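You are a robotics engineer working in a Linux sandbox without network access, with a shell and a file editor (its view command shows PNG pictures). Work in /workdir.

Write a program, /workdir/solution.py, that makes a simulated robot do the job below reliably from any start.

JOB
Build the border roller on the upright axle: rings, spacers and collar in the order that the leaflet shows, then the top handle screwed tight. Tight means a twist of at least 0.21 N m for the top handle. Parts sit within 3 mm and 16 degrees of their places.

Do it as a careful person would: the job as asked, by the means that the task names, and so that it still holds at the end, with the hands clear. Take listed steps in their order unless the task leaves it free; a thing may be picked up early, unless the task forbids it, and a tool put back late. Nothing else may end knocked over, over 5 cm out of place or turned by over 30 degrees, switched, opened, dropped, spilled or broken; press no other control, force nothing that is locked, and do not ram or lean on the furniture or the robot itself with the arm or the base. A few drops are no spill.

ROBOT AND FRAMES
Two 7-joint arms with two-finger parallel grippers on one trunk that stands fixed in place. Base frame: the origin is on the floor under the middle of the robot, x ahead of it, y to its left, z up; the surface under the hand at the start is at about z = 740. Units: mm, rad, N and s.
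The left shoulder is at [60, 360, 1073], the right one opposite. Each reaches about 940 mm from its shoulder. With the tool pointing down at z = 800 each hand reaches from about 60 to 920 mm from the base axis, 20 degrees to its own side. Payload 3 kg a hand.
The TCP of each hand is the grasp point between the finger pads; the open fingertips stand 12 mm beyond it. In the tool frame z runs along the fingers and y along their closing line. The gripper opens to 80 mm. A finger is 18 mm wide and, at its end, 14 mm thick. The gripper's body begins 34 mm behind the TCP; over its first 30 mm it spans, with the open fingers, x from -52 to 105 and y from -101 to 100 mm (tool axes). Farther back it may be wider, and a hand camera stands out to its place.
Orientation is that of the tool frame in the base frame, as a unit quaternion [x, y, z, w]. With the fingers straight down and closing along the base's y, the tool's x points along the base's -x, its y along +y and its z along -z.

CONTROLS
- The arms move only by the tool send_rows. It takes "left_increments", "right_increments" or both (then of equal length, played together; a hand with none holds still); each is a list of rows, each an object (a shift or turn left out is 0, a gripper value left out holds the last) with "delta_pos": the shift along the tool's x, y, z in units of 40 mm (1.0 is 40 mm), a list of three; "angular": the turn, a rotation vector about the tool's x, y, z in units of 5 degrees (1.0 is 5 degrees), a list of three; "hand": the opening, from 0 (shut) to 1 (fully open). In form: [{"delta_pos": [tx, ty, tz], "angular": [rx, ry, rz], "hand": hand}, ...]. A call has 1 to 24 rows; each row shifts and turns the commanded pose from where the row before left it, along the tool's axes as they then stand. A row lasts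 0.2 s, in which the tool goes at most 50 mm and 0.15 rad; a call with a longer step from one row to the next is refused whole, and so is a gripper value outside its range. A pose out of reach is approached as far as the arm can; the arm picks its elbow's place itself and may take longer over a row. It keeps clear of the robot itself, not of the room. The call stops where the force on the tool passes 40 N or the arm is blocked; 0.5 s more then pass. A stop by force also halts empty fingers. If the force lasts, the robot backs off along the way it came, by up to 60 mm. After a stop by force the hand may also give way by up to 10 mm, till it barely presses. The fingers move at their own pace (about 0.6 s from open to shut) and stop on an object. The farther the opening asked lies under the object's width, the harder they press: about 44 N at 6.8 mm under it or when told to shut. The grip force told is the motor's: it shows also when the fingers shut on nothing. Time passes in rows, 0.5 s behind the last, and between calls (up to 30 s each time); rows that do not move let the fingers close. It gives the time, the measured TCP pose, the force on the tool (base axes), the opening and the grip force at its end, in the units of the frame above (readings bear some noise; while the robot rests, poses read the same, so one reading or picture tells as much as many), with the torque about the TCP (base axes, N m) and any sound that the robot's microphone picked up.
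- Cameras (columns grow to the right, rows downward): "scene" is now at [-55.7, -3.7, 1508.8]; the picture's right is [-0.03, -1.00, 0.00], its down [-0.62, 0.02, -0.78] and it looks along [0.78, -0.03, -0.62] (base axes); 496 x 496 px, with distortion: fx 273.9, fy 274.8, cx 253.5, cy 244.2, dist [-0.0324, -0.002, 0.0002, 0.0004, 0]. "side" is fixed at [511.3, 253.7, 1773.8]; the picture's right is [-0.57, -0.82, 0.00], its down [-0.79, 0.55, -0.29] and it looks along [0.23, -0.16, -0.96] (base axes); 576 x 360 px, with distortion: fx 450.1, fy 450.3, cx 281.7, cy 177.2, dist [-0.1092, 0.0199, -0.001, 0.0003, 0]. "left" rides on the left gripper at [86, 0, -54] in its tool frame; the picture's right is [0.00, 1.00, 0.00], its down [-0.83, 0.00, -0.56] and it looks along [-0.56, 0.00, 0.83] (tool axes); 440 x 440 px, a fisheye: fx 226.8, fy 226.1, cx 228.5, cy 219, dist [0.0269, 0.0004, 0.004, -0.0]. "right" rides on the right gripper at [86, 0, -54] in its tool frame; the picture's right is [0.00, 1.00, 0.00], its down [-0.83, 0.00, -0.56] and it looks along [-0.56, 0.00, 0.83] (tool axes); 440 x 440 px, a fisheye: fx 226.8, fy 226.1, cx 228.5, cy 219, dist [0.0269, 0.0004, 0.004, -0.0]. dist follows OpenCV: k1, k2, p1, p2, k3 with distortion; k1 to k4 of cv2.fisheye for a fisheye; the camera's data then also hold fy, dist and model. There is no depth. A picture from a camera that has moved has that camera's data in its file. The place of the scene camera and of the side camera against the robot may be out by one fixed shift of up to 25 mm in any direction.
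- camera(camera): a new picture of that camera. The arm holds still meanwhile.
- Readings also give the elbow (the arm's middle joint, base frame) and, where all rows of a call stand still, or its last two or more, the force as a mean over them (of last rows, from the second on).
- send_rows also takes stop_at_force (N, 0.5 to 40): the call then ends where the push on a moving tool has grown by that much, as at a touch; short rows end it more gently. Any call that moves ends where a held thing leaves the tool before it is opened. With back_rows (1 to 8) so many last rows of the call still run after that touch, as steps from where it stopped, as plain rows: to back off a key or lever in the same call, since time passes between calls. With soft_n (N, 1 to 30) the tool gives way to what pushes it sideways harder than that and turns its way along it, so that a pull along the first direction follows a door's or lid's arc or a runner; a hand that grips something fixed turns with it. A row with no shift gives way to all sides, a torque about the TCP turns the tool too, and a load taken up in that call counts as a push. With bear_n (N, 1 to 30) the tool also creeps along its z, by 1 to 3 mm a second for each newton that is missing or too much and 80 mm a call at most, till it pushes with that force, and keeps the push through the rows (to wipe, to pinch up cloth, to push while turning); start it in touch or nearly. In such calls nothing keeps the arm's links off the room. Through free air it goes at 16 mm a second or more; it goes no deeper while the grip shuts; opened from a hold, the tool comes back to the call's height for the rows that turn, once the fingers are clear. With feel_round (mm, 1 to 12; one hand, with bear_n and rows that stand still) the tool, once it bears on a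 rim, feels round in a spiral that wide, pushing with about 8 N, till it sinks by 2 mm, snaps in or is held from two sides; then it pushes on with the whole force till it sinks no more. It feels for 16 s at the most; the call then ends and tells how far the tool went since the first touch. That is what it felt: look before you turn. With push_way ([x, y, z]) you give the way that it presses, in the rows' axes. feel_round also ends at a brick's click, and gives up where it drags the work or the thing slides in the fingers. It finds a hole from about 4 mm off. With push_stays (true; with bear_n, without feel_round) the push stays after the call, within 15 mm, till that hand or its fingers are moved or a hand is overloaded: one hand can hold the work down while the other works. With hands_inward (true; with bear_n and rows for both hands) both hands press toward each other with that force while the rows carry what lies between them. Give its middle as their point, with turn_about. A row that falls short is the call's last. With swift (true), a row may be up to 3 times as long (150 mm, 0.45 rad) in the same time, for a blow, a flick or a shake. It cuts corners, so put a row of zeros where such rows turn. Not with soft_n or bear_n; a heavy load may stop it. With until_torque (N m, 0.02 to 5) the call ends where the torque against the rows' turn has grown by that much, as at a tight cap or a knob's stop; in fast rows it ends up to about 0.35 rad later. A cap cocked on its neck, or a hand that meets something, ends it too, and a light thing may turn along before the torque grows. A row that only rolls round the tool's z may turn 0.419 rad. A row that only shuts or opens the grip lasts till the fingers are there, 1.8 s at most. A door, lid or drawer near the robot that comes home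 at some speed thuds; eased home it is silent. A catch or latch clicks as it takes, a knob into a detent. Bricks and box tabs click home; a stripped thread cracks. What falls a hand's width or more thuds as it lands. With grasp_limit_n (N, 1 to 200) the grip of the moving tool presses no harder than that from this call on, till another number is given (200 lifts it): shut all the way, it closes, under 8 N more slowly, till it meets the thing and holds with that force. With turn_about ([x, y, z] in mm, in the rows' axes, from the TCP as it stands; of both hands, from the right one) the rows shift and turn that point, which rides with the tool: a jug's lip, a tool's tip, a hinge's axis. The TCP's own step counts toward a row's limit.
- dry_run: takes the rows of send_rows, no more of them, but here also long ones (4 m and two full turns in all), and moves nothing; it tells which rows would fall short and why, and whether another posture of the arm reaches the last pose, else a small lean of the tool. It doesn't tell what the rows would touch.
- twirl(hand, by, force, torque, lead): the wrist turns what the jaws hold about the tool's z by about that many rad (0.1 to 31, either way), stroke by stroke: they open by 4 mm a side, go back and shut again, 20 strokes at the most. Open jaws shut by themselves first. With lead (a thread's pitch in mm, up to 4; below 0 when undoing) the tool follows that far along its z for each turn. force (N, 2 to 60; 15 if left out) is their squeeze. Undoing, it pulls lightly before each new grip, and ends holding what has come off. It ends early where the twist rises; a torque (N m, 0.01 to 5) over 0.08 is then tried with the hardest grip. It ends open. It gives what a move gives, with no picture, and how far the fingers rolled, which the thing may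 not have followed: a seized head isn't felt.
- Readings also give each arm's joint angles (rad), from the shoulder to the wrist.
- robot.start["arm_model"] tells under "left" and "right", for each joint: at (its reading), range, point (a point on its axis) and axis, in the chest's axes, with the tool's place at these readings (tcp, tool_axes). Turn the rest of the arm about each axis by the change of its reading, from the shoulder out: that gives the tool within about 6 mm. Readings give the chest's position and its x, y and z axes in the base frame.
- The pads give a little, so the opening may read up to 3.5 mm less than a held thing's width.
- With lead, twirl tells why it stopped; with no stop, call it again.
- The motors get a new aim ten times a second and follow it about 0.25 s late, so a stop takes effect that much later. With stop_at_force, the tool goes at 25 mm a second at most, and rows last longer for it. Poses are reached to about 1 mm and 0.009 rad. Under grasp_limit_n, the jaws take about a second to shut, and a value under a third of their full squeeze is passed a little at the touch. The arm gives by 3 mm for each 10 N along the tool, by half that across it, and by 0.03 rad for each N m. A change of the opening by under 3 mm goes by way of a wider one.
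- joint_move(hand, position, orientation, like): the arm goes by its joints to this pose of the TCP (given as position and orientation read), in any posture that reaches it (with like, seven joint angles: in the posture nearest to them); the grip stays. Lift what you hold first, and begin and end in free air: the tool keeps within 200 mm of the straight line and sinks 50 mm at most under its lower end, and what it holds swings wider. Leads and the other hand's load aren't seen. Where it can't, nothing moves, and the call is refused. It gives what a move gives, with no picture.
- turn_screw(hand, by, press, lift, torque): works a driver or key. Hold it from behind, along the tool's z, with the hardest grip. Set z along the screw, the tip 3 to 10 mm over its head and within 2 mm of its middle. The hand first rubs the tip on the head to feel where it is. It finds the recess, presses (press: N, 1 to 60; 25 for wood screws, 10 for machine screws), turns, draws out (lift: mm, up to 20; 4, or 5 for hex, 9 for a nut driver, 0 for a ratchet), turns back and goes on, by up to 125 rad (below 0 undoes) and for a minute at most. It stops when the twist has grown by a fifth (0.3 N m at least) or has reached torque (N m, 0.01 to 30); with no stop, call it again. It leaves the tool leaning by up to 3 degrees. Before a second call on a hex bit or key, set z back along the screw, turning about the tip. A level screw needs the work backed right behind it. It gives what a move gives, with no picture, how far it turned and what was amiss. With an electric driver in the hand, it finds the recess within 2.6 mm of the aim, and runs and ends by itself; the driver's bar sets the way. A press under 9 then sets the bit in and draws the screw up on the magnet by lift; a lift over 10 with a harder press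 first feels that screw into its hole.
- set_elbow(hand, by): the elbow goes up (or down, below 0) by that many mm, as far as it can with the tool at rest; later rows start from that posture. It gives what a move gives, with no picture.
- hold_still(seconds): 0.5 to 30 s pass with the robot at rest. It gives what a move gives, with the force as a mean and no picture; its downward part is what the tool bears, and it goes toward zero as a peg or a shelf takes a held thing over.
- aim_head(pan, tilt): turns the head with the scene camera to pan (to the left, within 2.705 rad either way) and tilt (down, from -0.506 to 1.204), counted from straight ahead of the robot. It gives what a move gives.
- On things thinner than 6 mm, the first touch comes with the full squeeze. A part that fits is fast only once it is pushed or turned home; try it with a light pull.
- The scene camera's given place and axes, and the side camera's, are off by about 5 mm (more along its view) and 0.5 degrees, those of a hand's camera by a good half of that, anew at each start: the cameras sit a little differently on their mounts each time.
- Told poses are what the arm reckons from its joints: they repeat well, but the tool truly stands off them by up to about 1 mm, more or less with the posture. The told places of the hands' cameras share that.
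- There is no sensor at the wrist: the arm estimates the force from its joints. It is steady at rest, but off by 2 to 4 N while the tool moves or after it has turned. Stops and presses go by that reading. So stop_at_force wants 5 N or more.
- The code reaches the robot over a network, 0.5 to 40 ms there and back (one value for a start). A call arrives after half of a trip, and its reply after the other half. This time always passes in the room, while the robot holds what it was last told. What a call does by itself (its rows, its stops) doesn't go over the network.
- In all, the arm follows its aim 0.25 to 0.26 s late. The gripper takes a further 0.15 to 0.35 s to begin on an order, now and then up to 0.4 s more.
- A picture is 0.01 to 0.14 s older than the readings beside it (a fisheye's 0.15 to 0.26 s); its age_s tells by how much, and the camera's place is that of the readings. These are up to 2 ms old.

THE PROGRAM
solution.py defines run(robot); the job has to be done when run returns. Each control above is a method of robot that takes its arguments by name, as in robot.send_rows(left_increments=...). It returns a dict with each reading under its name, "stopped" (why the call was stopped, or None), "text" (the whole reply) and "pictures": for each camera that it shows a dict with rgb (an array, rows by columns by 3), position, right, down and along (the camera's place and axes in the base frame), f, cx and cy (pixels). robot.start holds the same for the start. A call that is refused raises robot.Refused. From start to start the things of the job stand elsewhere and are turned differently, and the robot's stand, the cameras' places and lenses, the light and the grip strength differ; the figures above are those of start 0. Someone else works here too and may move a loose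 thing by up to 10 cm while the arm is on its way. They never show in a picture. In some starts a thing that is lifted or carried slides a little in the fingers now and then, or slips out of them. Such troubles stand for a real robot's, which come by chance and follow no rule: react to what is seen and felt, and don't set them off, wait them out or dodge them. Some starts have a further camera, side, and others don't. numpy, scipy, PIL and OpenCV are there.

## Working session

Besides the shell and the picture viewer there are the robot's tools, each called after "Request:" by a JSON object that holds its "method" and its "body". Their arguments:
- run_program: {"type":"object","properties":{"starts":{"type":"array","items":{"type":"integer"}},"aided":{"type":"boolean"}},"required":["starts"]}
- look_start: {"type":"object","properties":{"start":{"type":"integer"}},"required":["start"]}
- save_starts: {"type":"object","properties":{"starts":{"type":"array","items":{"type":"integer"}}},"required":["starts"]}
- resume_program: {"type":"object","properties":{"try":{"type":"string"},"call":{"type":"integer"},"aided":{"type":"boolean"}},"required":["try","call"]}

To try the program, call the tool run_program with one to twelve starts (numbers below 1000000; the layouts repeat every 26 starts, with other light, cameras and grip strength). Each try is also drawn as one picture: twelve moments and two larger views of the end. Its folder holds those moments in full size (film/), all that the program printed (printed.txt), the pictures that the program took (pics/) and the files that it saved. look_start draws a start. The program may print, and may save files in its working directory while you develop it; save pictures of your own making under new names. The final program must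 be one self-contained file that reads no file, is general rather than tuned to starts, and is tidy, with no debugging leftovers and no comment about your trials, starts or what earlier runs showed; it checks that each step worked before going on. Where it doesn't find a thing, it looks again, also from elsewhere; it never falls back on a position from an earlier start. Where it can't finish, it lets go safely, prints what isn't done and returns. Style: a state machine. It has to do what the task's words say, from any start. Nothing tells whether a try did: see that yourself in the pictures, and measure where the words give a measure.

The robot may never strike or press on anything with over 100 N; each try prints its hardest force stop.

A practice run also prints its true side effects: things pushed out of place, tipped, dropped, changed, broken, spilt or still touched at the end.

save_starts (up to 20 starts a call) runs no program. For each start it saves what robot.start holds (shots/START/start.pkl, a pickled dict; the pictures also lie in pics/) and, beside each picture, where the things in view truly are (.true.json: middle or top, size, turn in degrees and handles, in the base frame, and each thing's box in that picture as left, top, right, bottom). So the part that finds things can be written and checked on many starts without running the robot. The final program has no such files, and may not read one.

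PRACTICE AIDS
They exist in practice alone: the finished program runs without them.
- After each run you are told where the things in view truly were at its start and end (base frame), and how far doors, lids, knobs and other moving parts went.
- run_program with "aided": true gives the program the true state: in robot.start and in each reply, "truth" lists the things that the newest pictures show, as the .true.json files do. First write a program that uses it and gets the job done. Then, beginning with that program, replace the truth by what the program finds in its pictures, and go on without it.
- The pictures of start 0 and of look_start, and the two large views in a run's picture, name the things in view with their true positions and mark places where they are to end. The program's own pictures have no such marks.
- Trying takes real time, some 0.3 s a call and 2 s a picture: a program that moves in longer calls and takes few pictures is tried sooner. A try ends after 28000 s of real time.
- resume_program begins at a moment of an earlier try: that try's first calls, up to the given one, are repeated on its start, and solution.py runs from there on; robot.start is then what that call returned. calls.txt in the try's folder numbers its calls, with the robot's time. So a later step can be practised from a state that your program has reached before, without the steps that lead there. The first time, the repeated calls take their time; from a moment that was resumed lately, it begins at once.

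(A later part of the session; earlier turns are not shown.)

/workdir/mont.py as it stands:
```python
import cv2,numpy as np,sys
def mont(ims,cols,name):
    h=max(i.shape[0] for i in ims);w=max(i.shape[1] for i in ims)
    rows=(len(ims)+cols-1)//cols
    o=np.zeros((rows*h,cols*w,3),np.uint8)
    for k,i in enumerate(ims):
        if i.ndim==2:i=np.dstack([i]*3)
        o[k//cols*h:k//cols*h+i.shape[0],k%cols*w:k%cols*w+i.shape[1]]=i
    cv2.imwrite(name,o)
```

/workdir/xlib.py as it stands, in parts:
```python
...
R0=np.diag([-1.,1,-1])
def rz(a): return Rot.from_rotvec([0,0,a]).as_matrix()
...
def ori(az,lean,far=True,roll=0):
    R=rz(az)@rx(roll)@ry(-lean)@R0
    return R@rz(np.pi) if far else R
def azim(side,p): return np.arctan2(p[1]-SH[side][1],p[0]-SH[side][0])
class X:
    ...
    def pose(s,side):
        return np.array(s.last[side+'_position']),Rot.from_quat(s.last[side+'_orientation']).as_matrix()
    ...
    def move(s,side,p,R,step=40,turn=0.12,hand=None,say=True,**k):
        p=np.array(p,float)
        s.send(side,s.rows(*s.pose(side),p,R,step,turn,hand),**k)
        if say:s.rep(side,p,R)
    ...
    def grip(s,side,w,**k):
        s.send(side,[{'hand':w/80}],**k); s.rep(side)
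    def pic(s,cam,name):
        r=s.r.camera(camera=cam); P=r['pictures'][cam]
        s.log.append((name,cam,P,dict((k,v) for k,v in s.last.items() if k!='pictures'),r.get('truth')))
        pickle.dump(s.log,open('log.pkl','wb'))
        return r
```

View /workdir/v/a.png

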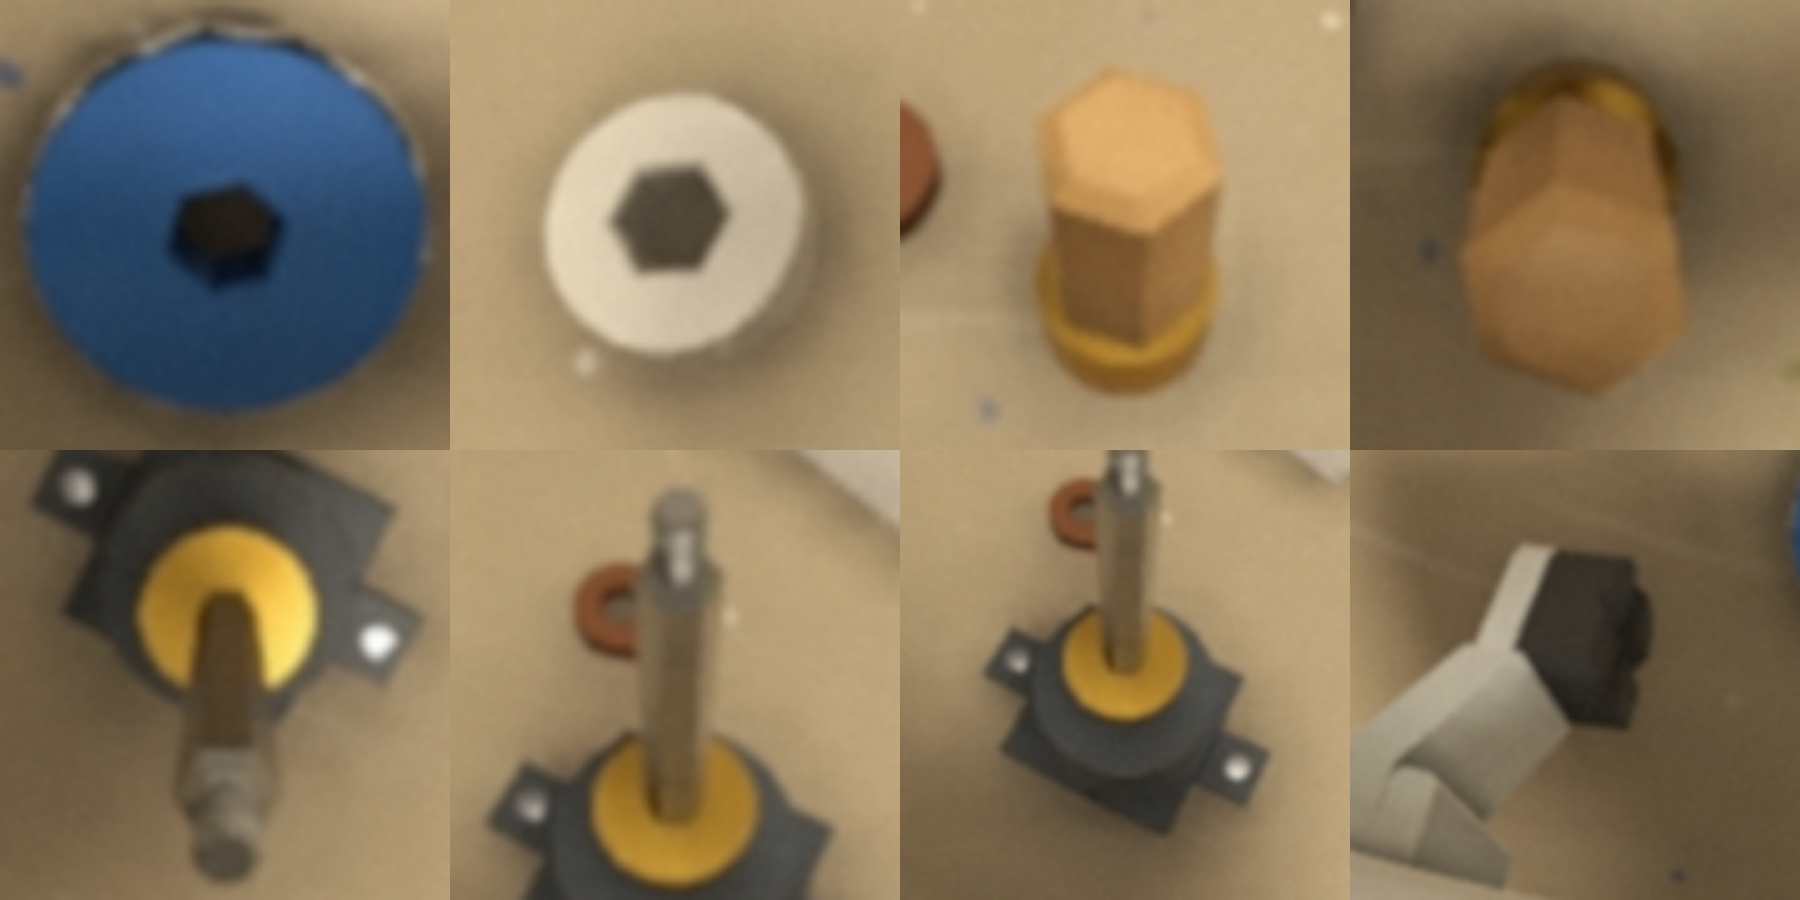

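View /workdir/runs/004_start0/film.png

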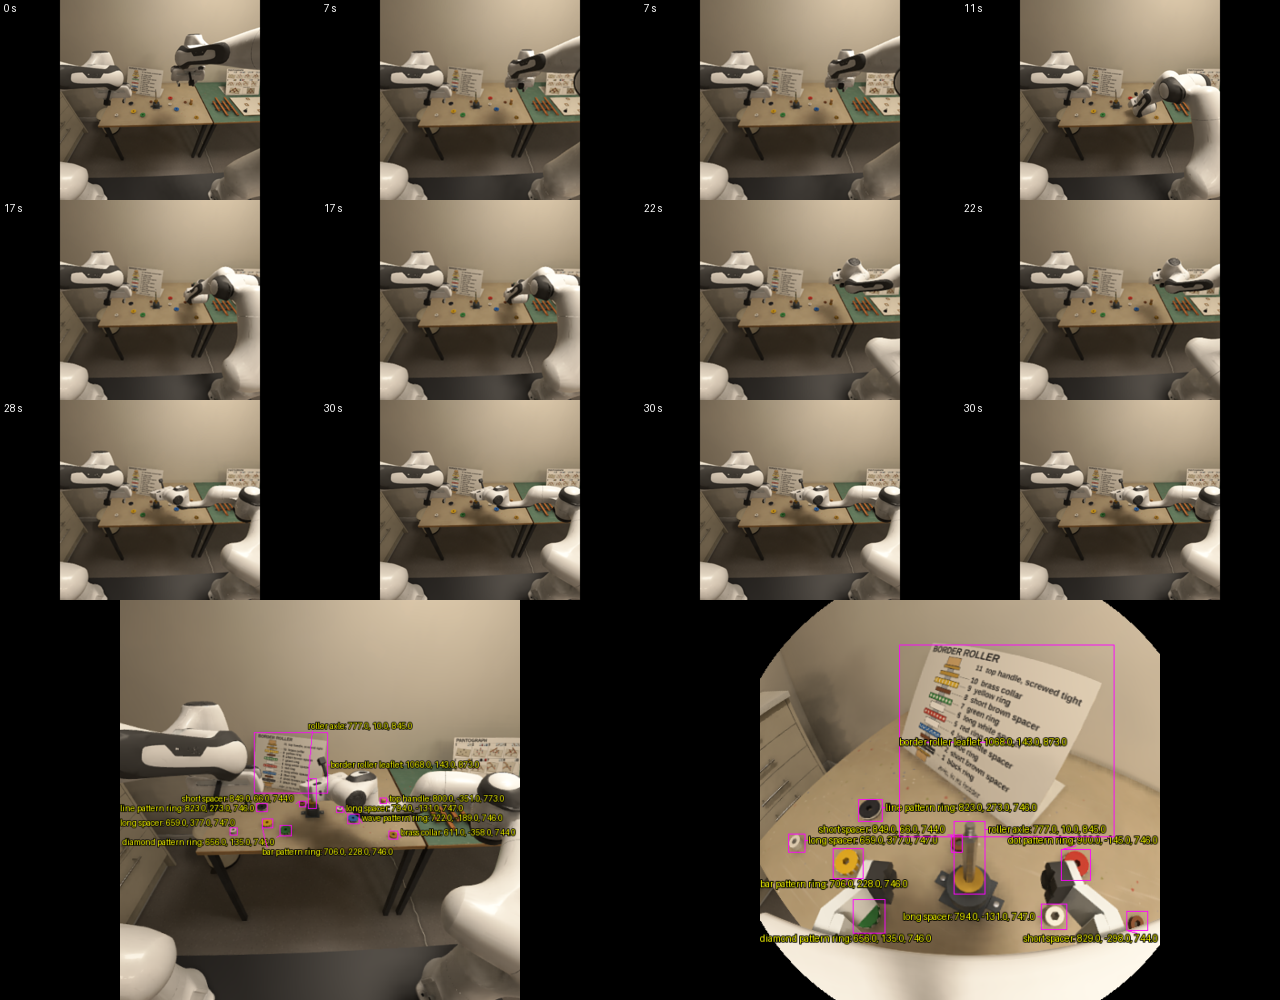

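```bash
cd /workdir; python3 - <<'E'
import json,glob,pickle,os
for s in sorted(int(x) for x in os.listdir('shots')):
    th={}
    for f in glob.glob(f'shots/{s}/pics/*.true.json'):
        for t in json.load(open(f))['things']:
            th[t['name']]=t
    print(s,[(th[n]['yaw'],th[n]['tilt'],th[n]['centre']) for n in ('roller axle','border roller leaflet') if n in th],end=' | ')
print()
L=pickle.load(open('runs/004_start0/log.pkl','rb'))
for t in L[10][4]['things'] if isinstance(L[10][4],dict) else L[10][4]:
    if 'axle' in t['name'] or 'leaf' in t['name'] or 'handle' in t['name']: print(t)
print(L[10][2].keys(), L[10][2]['position'],L[10][2]['right'])
E
cat runs/004_start0/calls.txt | head -8 | cut -c1-200
python3 -c "
from mont import *
mont([cv2.imread(f'shots/{s}/pics/000_side.png') for s in list(range(12,26))],4,'v/side.png')"
```

```text
0 [(-90.0, 0, [777.0, 10.0, 845.0])] | 1 [(-90.0, 0, [777.0, 10.0, 845.0]), (-91.0, 0, [983.0, 111.0, 873.0])] | 2 [(-90.0, 0, [777.0, 10.0, 845.0])] | 3 [(-90.0, 0, [777.0, 10.0, 845.0])] | 4 [(-90.0, 0, [777.0, 10.0, 845.0])] | 5 [(-90.0, 0, [777.0, 10.0, 845.0])] | 6 [] | 7 [(-90.0, 0, [777.0, 10.0, 845.0])] | 8 [(-90.0, 0, [777.0, 10.0, 845.0])] | 9 [(-90.0, 0, [777.0, 10.0, 845.0])] | 10 [(-90.0, 0, [777.0, 10.0, 845.0])] | 11 [] | 12 [(-90.0, 0, [777.0, 10.0, 845.0])] | 13 [(-90.0, 0, [777.0, 10.0, 845.0])] | 14 [(-90.0, 0, [777.0, 10.0, 845.0])] | 15 [(-90.0, 0, [777.0, 10.0, 845.0])] | 16 [(-90.0, 0, [777.0, 10.0, 845.0])] | 17 [] | 18 [(-90.0, 0, [777.0, 10.0, 845.0])] | 19 [(-90.0, 0, [777.0, 10.0, 845.0])] | 20 [(-90.0, 0, [777.0, 10.0, 845.0])] | 21 [(-90.0, 0, [777.0, 10.0, 845.0])] | 22 [(-90.0, 0, [777.0, 10.0, 845.0])] | 23 [(-90.0, 0, [777.0, 10.0, 845.0])] | 24 [(-90.0, 0, [777.0, 10.0, 845.0])] | 25 [(-90.0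, 0, [777.0, 10.0, 845.0])] | 26 [] | 27 [(-90.0, 0, [777.0, 10.0, 845.0])] | 52 [(-90.0, 0, [777.0, 10.0, 845.0])] | 
{'name': 'top handle', 'centre': [800.0, -351.0, 773.0], 'size': [32.0, 32.0, 66.0], 'yaw': 101.0, 'tilt': 0, 'foot_top_z': [740.0, 806.0]}
{'name': 'roller axle', 'centre': [777.0, 10.0, 845.0], 'size': [38.0, 38.0, 203.0], 'yaw': -90.0, 'tilt': 0, 'foot_top_z': [744.0, 947.0]}
{'name': 'border roller leaflet', 'centre': [1068.0, 143.0, 873.0], 'size': [420.0, 193.0, 265.0], 'yaw': -108.0, 'tilt': 0, 'foot_top_z': [740.0, 1005.0]}
dict_keys(['position', 'right', 'down', 'along', 'f', 'cx', 'cy', 'fy', 'dist', 'model', 'age_s', 'rgb']) [ 820.1   31.1 1062.7] [ 0.4585 -0.8887 -0.0013]
1 0.0 s dry_run
2 0.1 s dry_run
3 0.1 s dry_run
4 0.1 s dry_run
5 0.2 s dry_run
6 0.2 s dry_run
7 3.5 s send_rows
8 6.9 s send_rows
```

View /workdir/v/side.png

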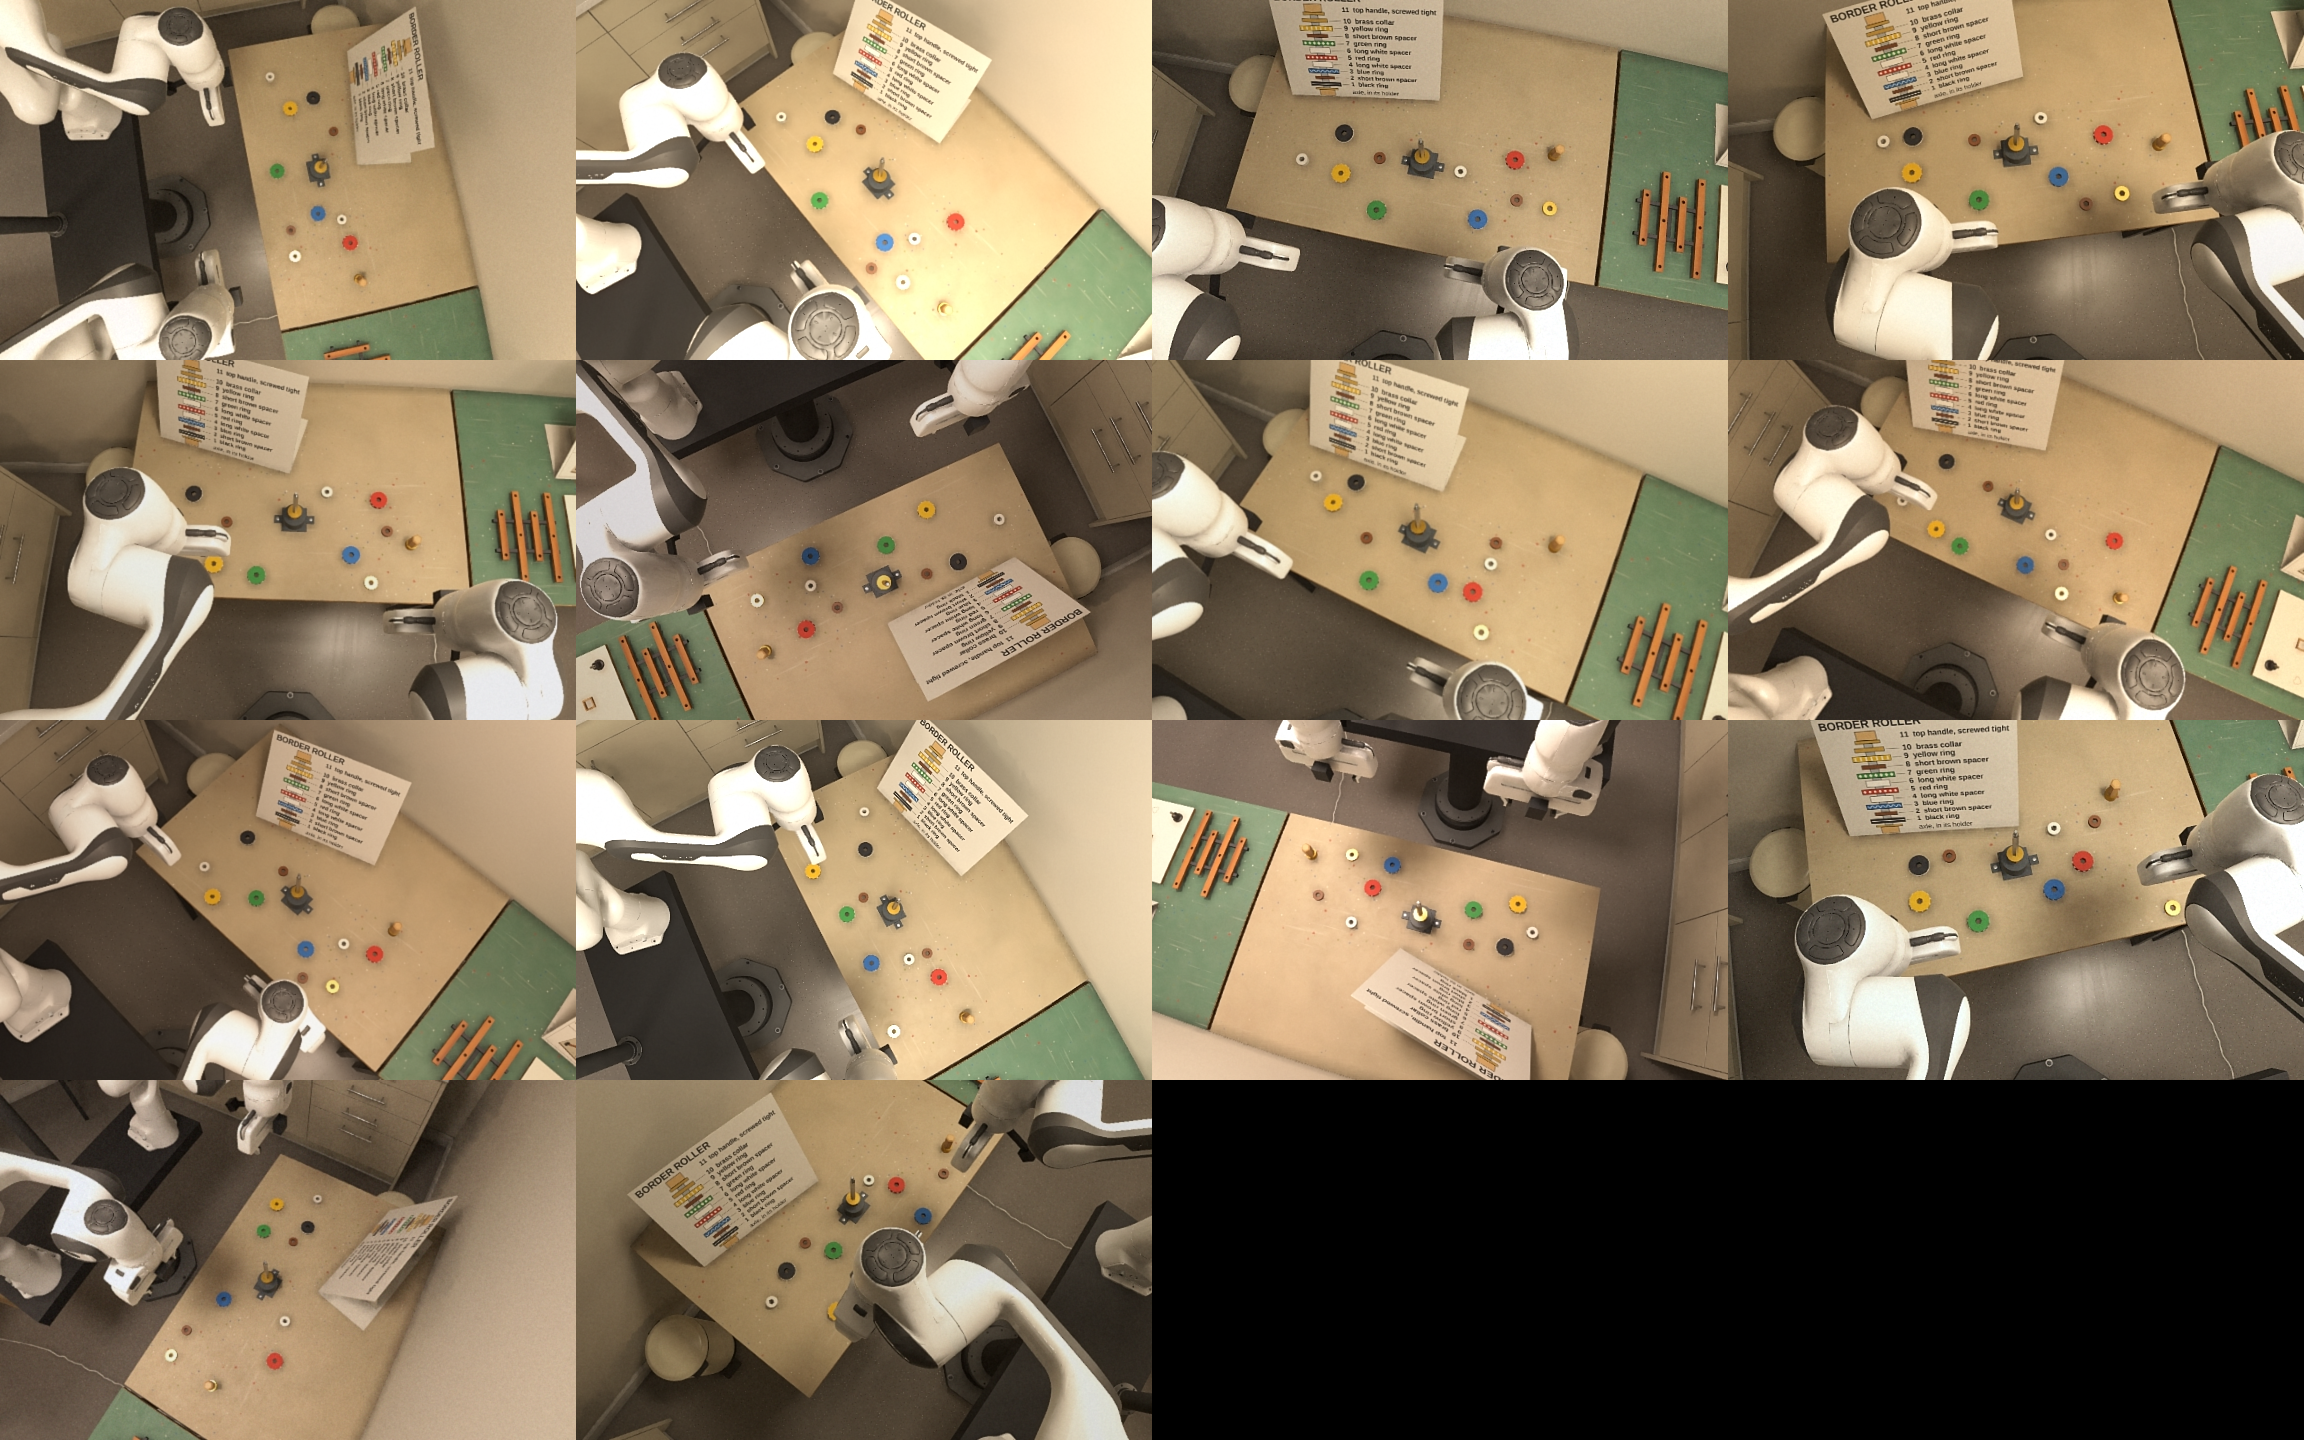

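```bash
cd /workdir; cat > cam.py <<'E'
import numpy as np, cv2
def proj(P,X):
    X=np.asarray(X,float)-P['position']
    A=np.array([P['right'],P['down'],P['along']])
    c=X@A.T
    if P['model']=='fisheye':
        r=np.hypot(c[...,0],c[...,1])+1e-12
        t=np.arctan2(r,c[...,2]); k=P['dist']; t2=t*t
        d=t*(1+t2*(k[0]+t2*(k[1]+t2*(k[2]+t2*k[3]))))/r
        u,v=c[...,0]*d,c[...,1]*d
    else:
        x,y=c[...,0]/c[...,2],c[...,1]/c[...,2]; k=P['dist']; r2=x*x+y*y
        g=1+r2*(k[0]+r2*(k[1]+r2*k[4]))
        u=x*g+2*k[2]*x*y+k[3]*(r2+2*x*x); v=y*g+k[2]*(r2+2*y*y)+2*k[3]*x*y
    return np.stack([P['cx']+P['f']*u,P['cy']+P['fy']*v],-1)
def plane(P,c,ex,ey,half,res):
    g=np.arange(-half,half+res/2,res)
    X=np.asarray(c,float)+g[None,:,None]*np.array(ex)+g[:,None,None]*np.array(ey)
    uv=proj(P,X).astype(np.float32)
    return cv2.remap(P['rgb'][...,::-1].copy(),uv[...,0],uv[...,1],cv2.INTER_CUBIC)
def grid(im,half,res,step=5):
    im=im.copy()
    for a in np.arange(-half//step*step,half+1,step):
        for b in np.arange(-half//step*step,half+1,step):
            cv2.circle(im,(int((a+half)/res),int((b+half)/res)),2 if a==0 and b==0 else 1,(0,0,255) if a==0 or b==0 else (255,255,255),-1)
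    return im
E
python3 - <<'E'
import pickle
from cam import *; from mont import *
L=pickle.load(open('runs/004_start0/log.pkl','rb'))
print([(i,l[0]) for i,l in enumerate(L)])
ex,ey=[0,-1,0],[-1,0,0]
o=[]
for i,c,h in ((3,[722,-189,752],30),(3,[794,-131,755],30),(8,[800,-351,806],30),(10,[777,10,947],15),(10,[777,10,933],15)):
    o.append(grid(plane(L[i][2],c,ex,ey,h,h/200),h,h/200))
P=L[11][2]
for c,h in (([777,10,930],30),([777,10,870],100)):
    o.append(grid(plane(P,c,P['right'],[0,0,-1],h,h/200),h,h/200,10))
P=L[8][2]
o.append(grid(plane(P,[800,-351,770],P['right'],[0,0,-1],50,50/200),50,50/200,10))
mont(o,4,'v/a.png')
E
```

```text
[(0, 'top'), (1, 'blue200'), (2, 'blue100'), (3, 'blue50'), (4, 'side'), (5, 'scene'), (6, 'handle'), (7, 'handle'), (8, 'handle'), (9, 'axle'), (10, 'axle'), (11, 'axle'), (12, 'axle'), (13, 'side'), (14, 'scene'), (15, 'left')]
```

View /workdir/v/a.png

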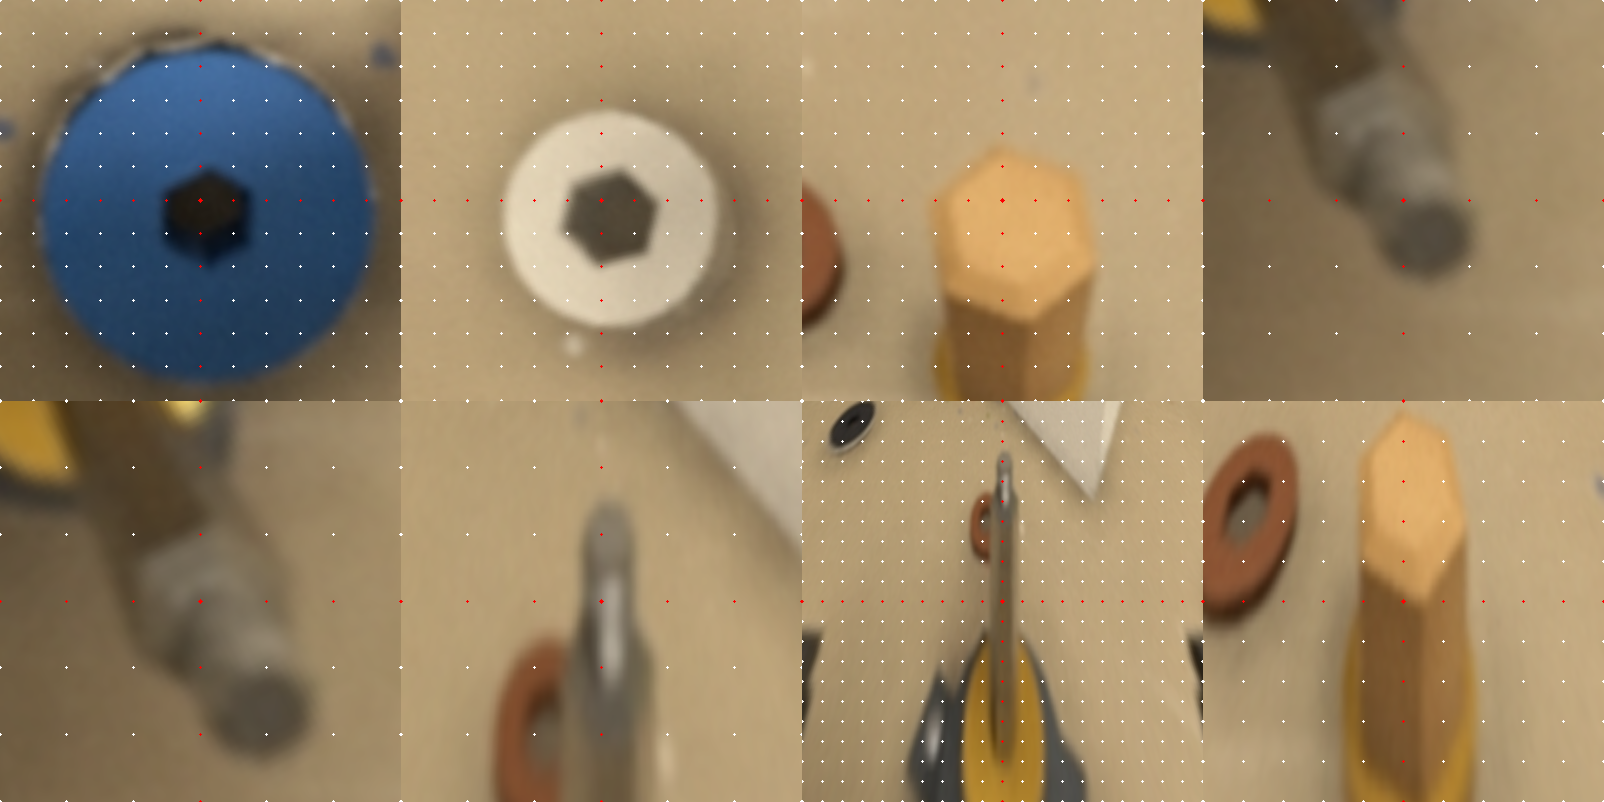

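```bash
cd /workdir; cat > e2.py <<'E'
def run(robot):
    x=X(robot); rad=np.radians
    side='right'
    for a in (1,2):
        x.move('right',[600,-300,1050],rz(a*np.pi/2*0.999)@R0,say=False)
    for a in (1,2):
        x.move('left',[600,330,1050],rz(a*np.pi/2*0.999)@R0,say=False)
    x.move('left',[740,200,1000],ori(rad(-50),rad(45)))
    x.move('left',[740,130,900],ori(rad(-65),rad(75)))
    th=rad(30); az=rad(20); out=np.array([np.cos(az),np.sin(az),0])
    t=np.array([722,-189,756.])+1.8*out; R=ori(az,th)
    x.move(side,t+[0,0,100],R,hand=68/80)
    x.move(side,t+[0,0,15],R); x.pic(side,'pre')
    x.move(side,t-[0,0,5],R,step=3,stop_at_force=6); print(x.last['text'][:300])
    x.move(side,t,R); x.pic(side,'at'); x.pic('left','l')
    x.grip(side,0); x.pic(side,'held')
    x.move(side,t+[0,0,50],R); x.pic(side,'lifted')
    x.move(side,t+[0,0,250],R)
    a=np.array([777,10,947+16.])+1.8*out
    x.move(side,a+[0,0,20],R); x.pic(side,'over');x.pic('left','l')
    x.move(side,a+[0,0,4],R); x.pic(side,'over');x.pic('left','l')
    for d in (8,14,20,26,32,40,48):
        x.move(side,a-[0,0,d],R,step=3,stop_at_force=6)
        if x.last['stopped']: break
    x.pic(side,'on');x.pic('left','l')
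    x.grip(side,66); print(x.last['text']); x.pic(side,'off');r=x.pic('left','l')
    print([t for t in r['truth'] if 'wave' in t['name'] or 'axle' in t['name']])
    x.move(side,a+[0,0,40],R)
E
cat xlib.py e2.py > solution.py
```

```text
(no output)
```

Request:
{"method": "run_program", "body": {"starts": [0], "aided": true}}

```text
start 0: the program ran to its end; ended at 35 s after 31 calls; force stops 0; side effects: none; picture: runs/005_start0/film.png
truly, at the start (base frame, mm): line pattern ring middle [823.0, 273.0, 746.0], turned -66.0 degrees; short spacer middle [829.0, -298.0, 744.0], turned -77.0 degrees; wave pattern ring middle [722.0, -189.0, 746.0], turned -90.0 degrees; long spacer middle [659.0, 377.0, 747.0], turned -71.0 degrees; dot pattern ring middle [900.0, -145.0, 746.0], turned -9.0 degrees; long spacer middle [794.0, -131.0, 747.0], turned -43.0 degrees; diamond pattern ring middle [656.0, 135.0, 746.0], turned 40.0 degrees; short spacer middle [849.0, 66.0, 744.0], turned 54.0 degrees; bar pattern ring middle [706.0, 228.0, 746.0], turned 20.0 degrees; brass collar middle [611.0, -358.0, 744.0], turned 76.0 degrees; top handle middle [800.0, -351.0, 773.0], turned 101.0 degrees; roller axle middle [777.0, 10.0, 845.0], turned -90.0 degrees
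truly, at the end (base frame, mm): line pattern ring middle [823.0, 273.0, 746.0], turned -66.0 degrees; short spacer middle [829.0, -298.0, 744.0], turned -77.0 degrees; wave pattern ring middle [717.0, -159.0, 746.0], turned -94.0 degrees; long spacer middle [659.0, 377.0, 747.0], turned -71.0 degrees; dot pattern ring middle [900.0, -145.0, 746.0], turned -9.0 degrees; long spacer middle [794.0, -131.0, 747.0], turned -43.0 degrees; diamond pattern ring middle [656.0, 135.0, 746.0], turned 40.0 degrees; short spacer middle [849.0, 66.0, 744.0], turned 54.0 degrees; bar pattern ring middle [706.0, 228.0, 746.0], turned 20.0 degrees; brass collar middle [611.0, -358.0, 744.0], turned 76.0 degrees; top handle middle [800.0, -351.0, 773.0], turned 101.0 degrees; roller axle middle [777.0, 10.0, 845.0], turned -90.0 degrees; border roller leaflet middle [1068.0, 143.0, 873.0], turned -108.0 degrees
.0, -0.01] w 0.0 32.4 q [0.147, 0.747, 0.094, 1.979, -0.063, -0.094, -3.227]
t28.7 right [ 723.8 -188.2 1005.9] err [ 0.11  0.18 -0.1 ] [-0.36  0.28 -0.17] F [0.3, -0.1, -2.3] T [0.07, -0.14, -0.07] w 0.0 32.0 q [0.08, 0.309, 0.176, 2.033, -0.003, 0.29, -3.253]
t30.4 right [777.9  11.5 983.2] err [-0.79  0.88  0.2 ] [ 0.01  0.12 -0.09] F [-0.6, 0.4, -1.6] T [-0.03, -0.2, -0.06] w 0.0 32.7 q [0.445, 0.689, 0.042, 1.468, -0.195, 0.471, -2.868]
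t31.2 right [779.1  10.5 967.7] err [ 0.41 -0.12  0.7 ] [ 0.27 -0.12  0.46] F [0.0, 0.8, -1.1] T [-0.05, -0.06, -0.08] w 0.0 33.1 q [0.436, 0.712, 0.049, 1.475, -0.199, 0.436, -2.876]
STOP stopped in row 5 (right hand): the force on the tool changed by as much as was asked; the commanded pose now lies on the row's line, as far along as the tool got
t33.0 right [779.2  10.8 961.2] err [0.51 0.18 6.2 ] [ 0.16 -0.1  -0.05] F [-0.4, 0.4, 1.0] T [-0.06, 0.02, 0.02] w 0.0 32.0 q [0.442, 0.723, 0.044, 1.475, -0.206, 0.429, -2.859]
t34.4 right [779.1  10.8 961.1]  F [-0.8, 0.1, 0.3] T [-0.09, -0.07, 0.04] w 65.7 0.0 q [0.442, 0.723, 0.044, 1.475, -0.206, 0.429, -2.859]
time_s: 34.4
left_position: [739.9, 130.1, 900.1]
left_orientation: [0.668, -0.429, 0.511, 0.328]
left_force: [1.8, 1.6, 6.0]
left_mean force: [1.83, 1.6, 6.06]
left_wrist_torque: [1.01, 0.82, -0.37]
left_gripper_width: 80.0
left_gripper_force: 0.2
left_joint angles: [-2.028, -1.223, 1.962, 1.897, 2.567, 1.649, 1.061]
left_elbow: [264.0, 116.8, 1150.9]
right_position: [779.1, 10.8, 961.1]
right_orientation: [0.951, 0.167, 0.256, -0.046]
right_force: [-0.8, 0.1, 0.3]
right_mean force: [-0.45, 0.17, 0.36]
right_wrist_torque: [-0.09, -0.07, 0.04]
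right_gripper_width: 65.7
right_gripper_force: 0.0
right_joint angles: [0.442, 0.723, 0.044, 1.475, -0.206, 0.429, -2.859]
right_elbow: [303.0, -240.9, 1256.0]
right joints allow a turn about the tool's z of: [5.585, -1.047]
chest position: [0.0, 0.0, 1072.9]
chest axes: [[1.0, 0.0, 0.0], [0.0, 1.0, 0.0], [0.0, 0.0, 1.0]]
head pan, tilt: [-0.033, 0.672]
[{'name': 'wave pattern ring', 'centre': [717.0, -159.0, 746.0], 'size': [50.0, 50.0, 12.0], 'yaw': -94.0, 'tilt': 0, 'foot_top_z': [740.0, 752.0]}, {'name': 'roller axle', 'centre': [777.0, 10.0, 845.0], 'size': [38.0, 38.0, 203.0], 'yaw': -90.0, 'tilt': 0, 'foot_top_z': [744.0, 947.0]}]
t35.4 right [ 778.9   10.1 1002. ] err [ 0.21 -0.52 -1.  ] [ 0.14  0.   -0.04] F [0.5, -0.1, -0.6] T [-0.08, -0.09, -0.13] w 65.7 0.1 q [0.428, 0.667, 0.065, 1.461, -0.202, 0.503, -2.871]
```

```bash
cd /workdir; head -12 runs/005_start0/printed.txt | cut -c1-250; grep -A3 -n "^t2[0-9]" runs/005_start0/printed.txt | cut -c1-200 | head -8; cat > show.py <<'E'
import pickle,sys
from mont import *
run=sys.argv[1]; L=pickle.load(open(f'runs/{run}/log.pkl','rb'))
idx=[int(a) for a in sys.argv[3:]] or range(len(L))
ims=[]
for i in idx:
    im=L[i][2]['rgb'][...,::-1].copy(); cv2.putText(im,f'{i} {L[i][0]}',(5,20),0,.6,(0,255,255),2); ims.append(im)
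mont(ims,int(sys.argv[2]),'v/a.png')
E
python3 show.py 005_start0 4 0 1 2 3 6 8 9 10
```

```text
t17.2 left [ 739.6  200.3 1001. ] err [-0.4  0.3  1. ] [-0.2  -0.01  0.37] F [2.5, 1.6, 4.0] T [0.39, 0.86, -0.42] w 80.0 0.0 q [-1.847, -1.34, 1.534, 1.946, 2.133, 1.497, 1.576]
t18.9 left [740.5 129.8 900.1] err [ 0.5 -0.2  0.1] [ 0.18 -0.05 -0.45] F [1.3, 1.7, 5.3] T [0.65, 0.81, -0.22] w 80.0 0.1 q [-2.028, -1.225, 1.962, 1.897, 2.571, 1.649, 1.059]
t21.0 right [ 721.5 -187.9  855.6] err [-2.19  0.48 -0.4 ] [-0.06  0.34  0.03] F [-1.3, 7.8, -5.0] T [-0.48, -0.09, -0.53] w 67.9 0.1 q [0.138, 0.602, 0.119, 2.037, 0.016, -0.007, -3.29]
t22.1 right [ 724.4 -188.2  770.3] err [ 0.71  0.18 -0.7 ] [-0.03 -0.03  0.14] F [-1.5, 7.9, -3.7] T [-0.43, -0.1, -0.54] w 67.9 0.0 q [0.15, 0.815, 0.098, 1.944, -0.033, -0.133, -3.262]
STOP stopped in row 5 (right hand): the force on the tool changed by as much as was asked; the commanded pose now lies on the row's line, as far along as the tool got
t23.6 right [ 724.5 -188.6  766.8] err [ 0.81 -0.22 15.8 ] [-0.03 -0.03  0.14] F [0.0, -0.4, -0.8] T [0.13, -0.04, -0.05] w 67.9 0.1 q [0.145, 0.824, 0.099, 1.939, -0.042, -0.136, -3.257]
time_s: 23.6
left_position: [740.2, 130.0, 900.1]
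left_orientation: [0.668, -0.429, 0.511, 0.328]
left_force: [1.8, 2.2, 5.6]
left_wrist_torque: [0.76, 0.72, -0.36]
left_gripper_width: 80.0
3:t21.0 right [ 721.5 -187.9  855.6] err [-2.19  0.48 -0.4 ] [-0.06  0.34  0.03] F [-1.3, 7.8, -5.0] T [-0.48, -0.09, -0.53] w 67.9 0.1 q [0.138, 0.602, 0.119, 2.037, 0.016, -0.007, -3.29]
4:t22.1 right [ 724.4 -188.2  770.3] err [ 0.71  0.18 -0.7 ] [-0.03 -0.03  0.14] F [-1.5, 7.9, -3.7] T [-0.43, -0.1, -0.54] w 67.9 0.0 q [0.15, 0.815, 0.098, 1.944, -0.033, -0.133, -3.262]
5-STOP stopped in row 5 (right hand): the force on the tool changed by as much as was asked; the commanded pose now lies on the row's line, as far along as the tool got
6:t23.6 right [ 724.5 -188.6  766.8] err [ 0.81 -0.22 15.8 ] [-0.03 -0.03  0.14] F [0.0, -0.4, -0.8] T [0.13, -0.04, -0.05] w 67.9 0.1 q [0.145, 0.824, 0.099, 1.939, -0.042, -0.136, -3.257]
7-time_s: 23.6
8-left_position: [740.2, 130.0, 900.1]
9-left_orientation: [0.668, -0.429, 0.511, 0.328]
--
```

View /workdir/v/a.png

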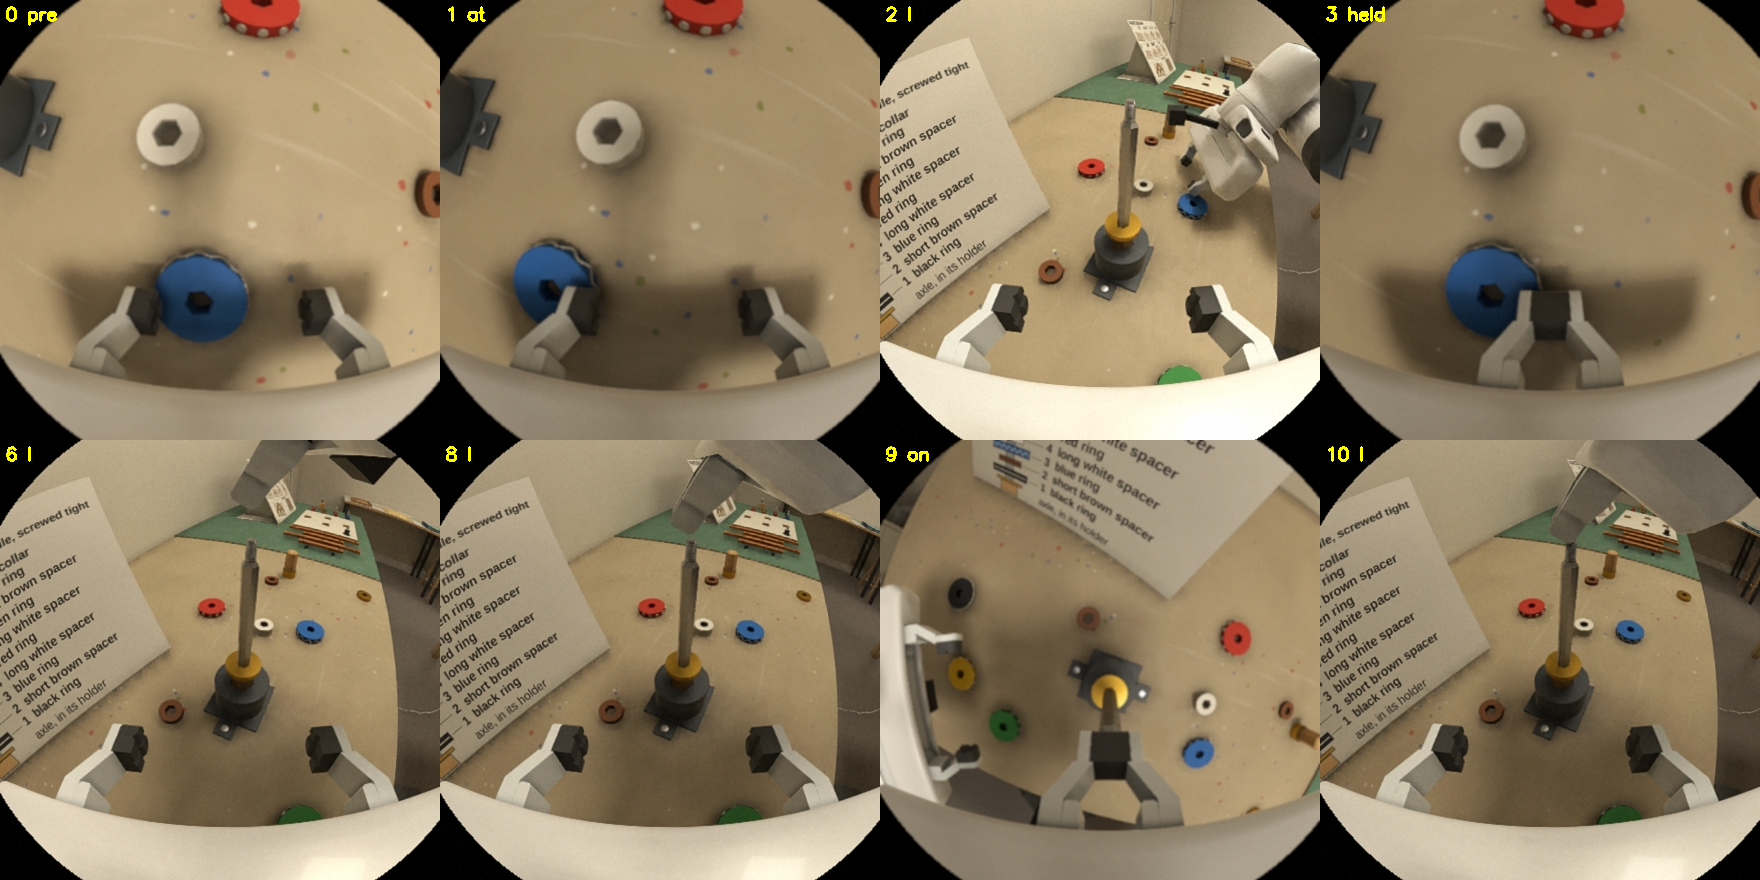

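```bash
cd /workdir; cat >> xlib.py <<'E'
rad=np.radians
def tru(x,name,near=None,cam=None):
    r=x.r.camera(camera=cam or 'side')
    c=[t for t in r['truth'] if name in t['name']]
    if near is not None: c.sort(key=lambda t:np.linalg.norm(np.array(t['centre'][:2])-near[:2]))
    return c[0] if c else None
def pick(x,side,name,near,th,az=None,dz=1.0,force=200):
    t=np.array(near,float)
    while True:
        a=azim(side,t) if az is None else az
        out=np.array([np.cos(a),np.sin(a),0]); R=ori(a,th)
        g=np.array([t[0],t[1],740+dz+9*np.sin(th)+12*np.cos(th)])+(9*np.cos(th)-12*np.sin(th))*out
        if np.linalg.norm(x.pose(side)[0][:2]-g[:2])>3 and x.pose(side)[0][2]>900: x.move(side,g+[0,0,100],R,hand=68/80,say=False)
        x.move(side,g+[0,0,22],R,say=False); x.r.hold_still(seconds=1)
        T=tru(x,name,t,side)
        if np.linalg.norm(np.array(T['centre'][:2])-t[:2])<1.5: break
        t=np.array(T['centre']); print('moved',T)
    x.move(side,g,R,step=4,stop_at_force=6); x.pic(side,'at')
    x.grip(side,0,grasp_limit_n=force); x.pic(side,'held')
    x.move(side,g+[0,0,50],R); x.pic(side,'lifted')
    return g,a,T
E
cat > e2.py <<'E'
def run(robot):
    x=X(robot)
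    side='right'
    for a in (1,2):
        x.move('right',[600,-300,1050],rz(a*np.pi/2*0.999)@R0,say=False)
    for a in (1,2):
        x.move('left',[600,330,1050],rz(a*np.pi/2*0.999)@R0,say=False)
    x.move('left',[740,200,1000],ori(rad(-50),rad(45)),say=False)
    x.move('left',[740,130,900],ori(rad(-65),rad(75)),say=False)
    th=rad(30)
    g,az,T=pick(x,side,'wave',[722,-189,746],th,rad(20))
    x.move(side,g+[0,0,250],ori(az,th))
    az+=rad((-90-T['yaw']+30)%60-30); R=ori(az,th); print(T,az)
    out=np.array([np.cos(az),np.sin(az),0])
    a=np.array([777,10,947+16.])+1.8*out
    x.move(side,a+[0,0,20],R); x.pic(side,'over');x.pic('left','l')
    x.move(side,a+[0,0,4],R); x.pic(side,'over')
    for d in (8,14,20,26,32,40,48,56,64):
        x.move(side,a-[0,0,d],R,step=3,stop_at_force=6)
        if x.last['stopped']: break
    x.pic(side,'on');x.pic('left','l')
    x.grip(side,66); print(x.last['text'][-200:]); x.pic(side,'off');r=x.pic('left','l')
    print([t for t in r['truth'] if 'wave' in t['name'] or 'axle' in t['name']])
    x.move(side,a+[0,0,40],R)
E
cat xlib.py e2.py > solution.py
```

```text
(no output)
```

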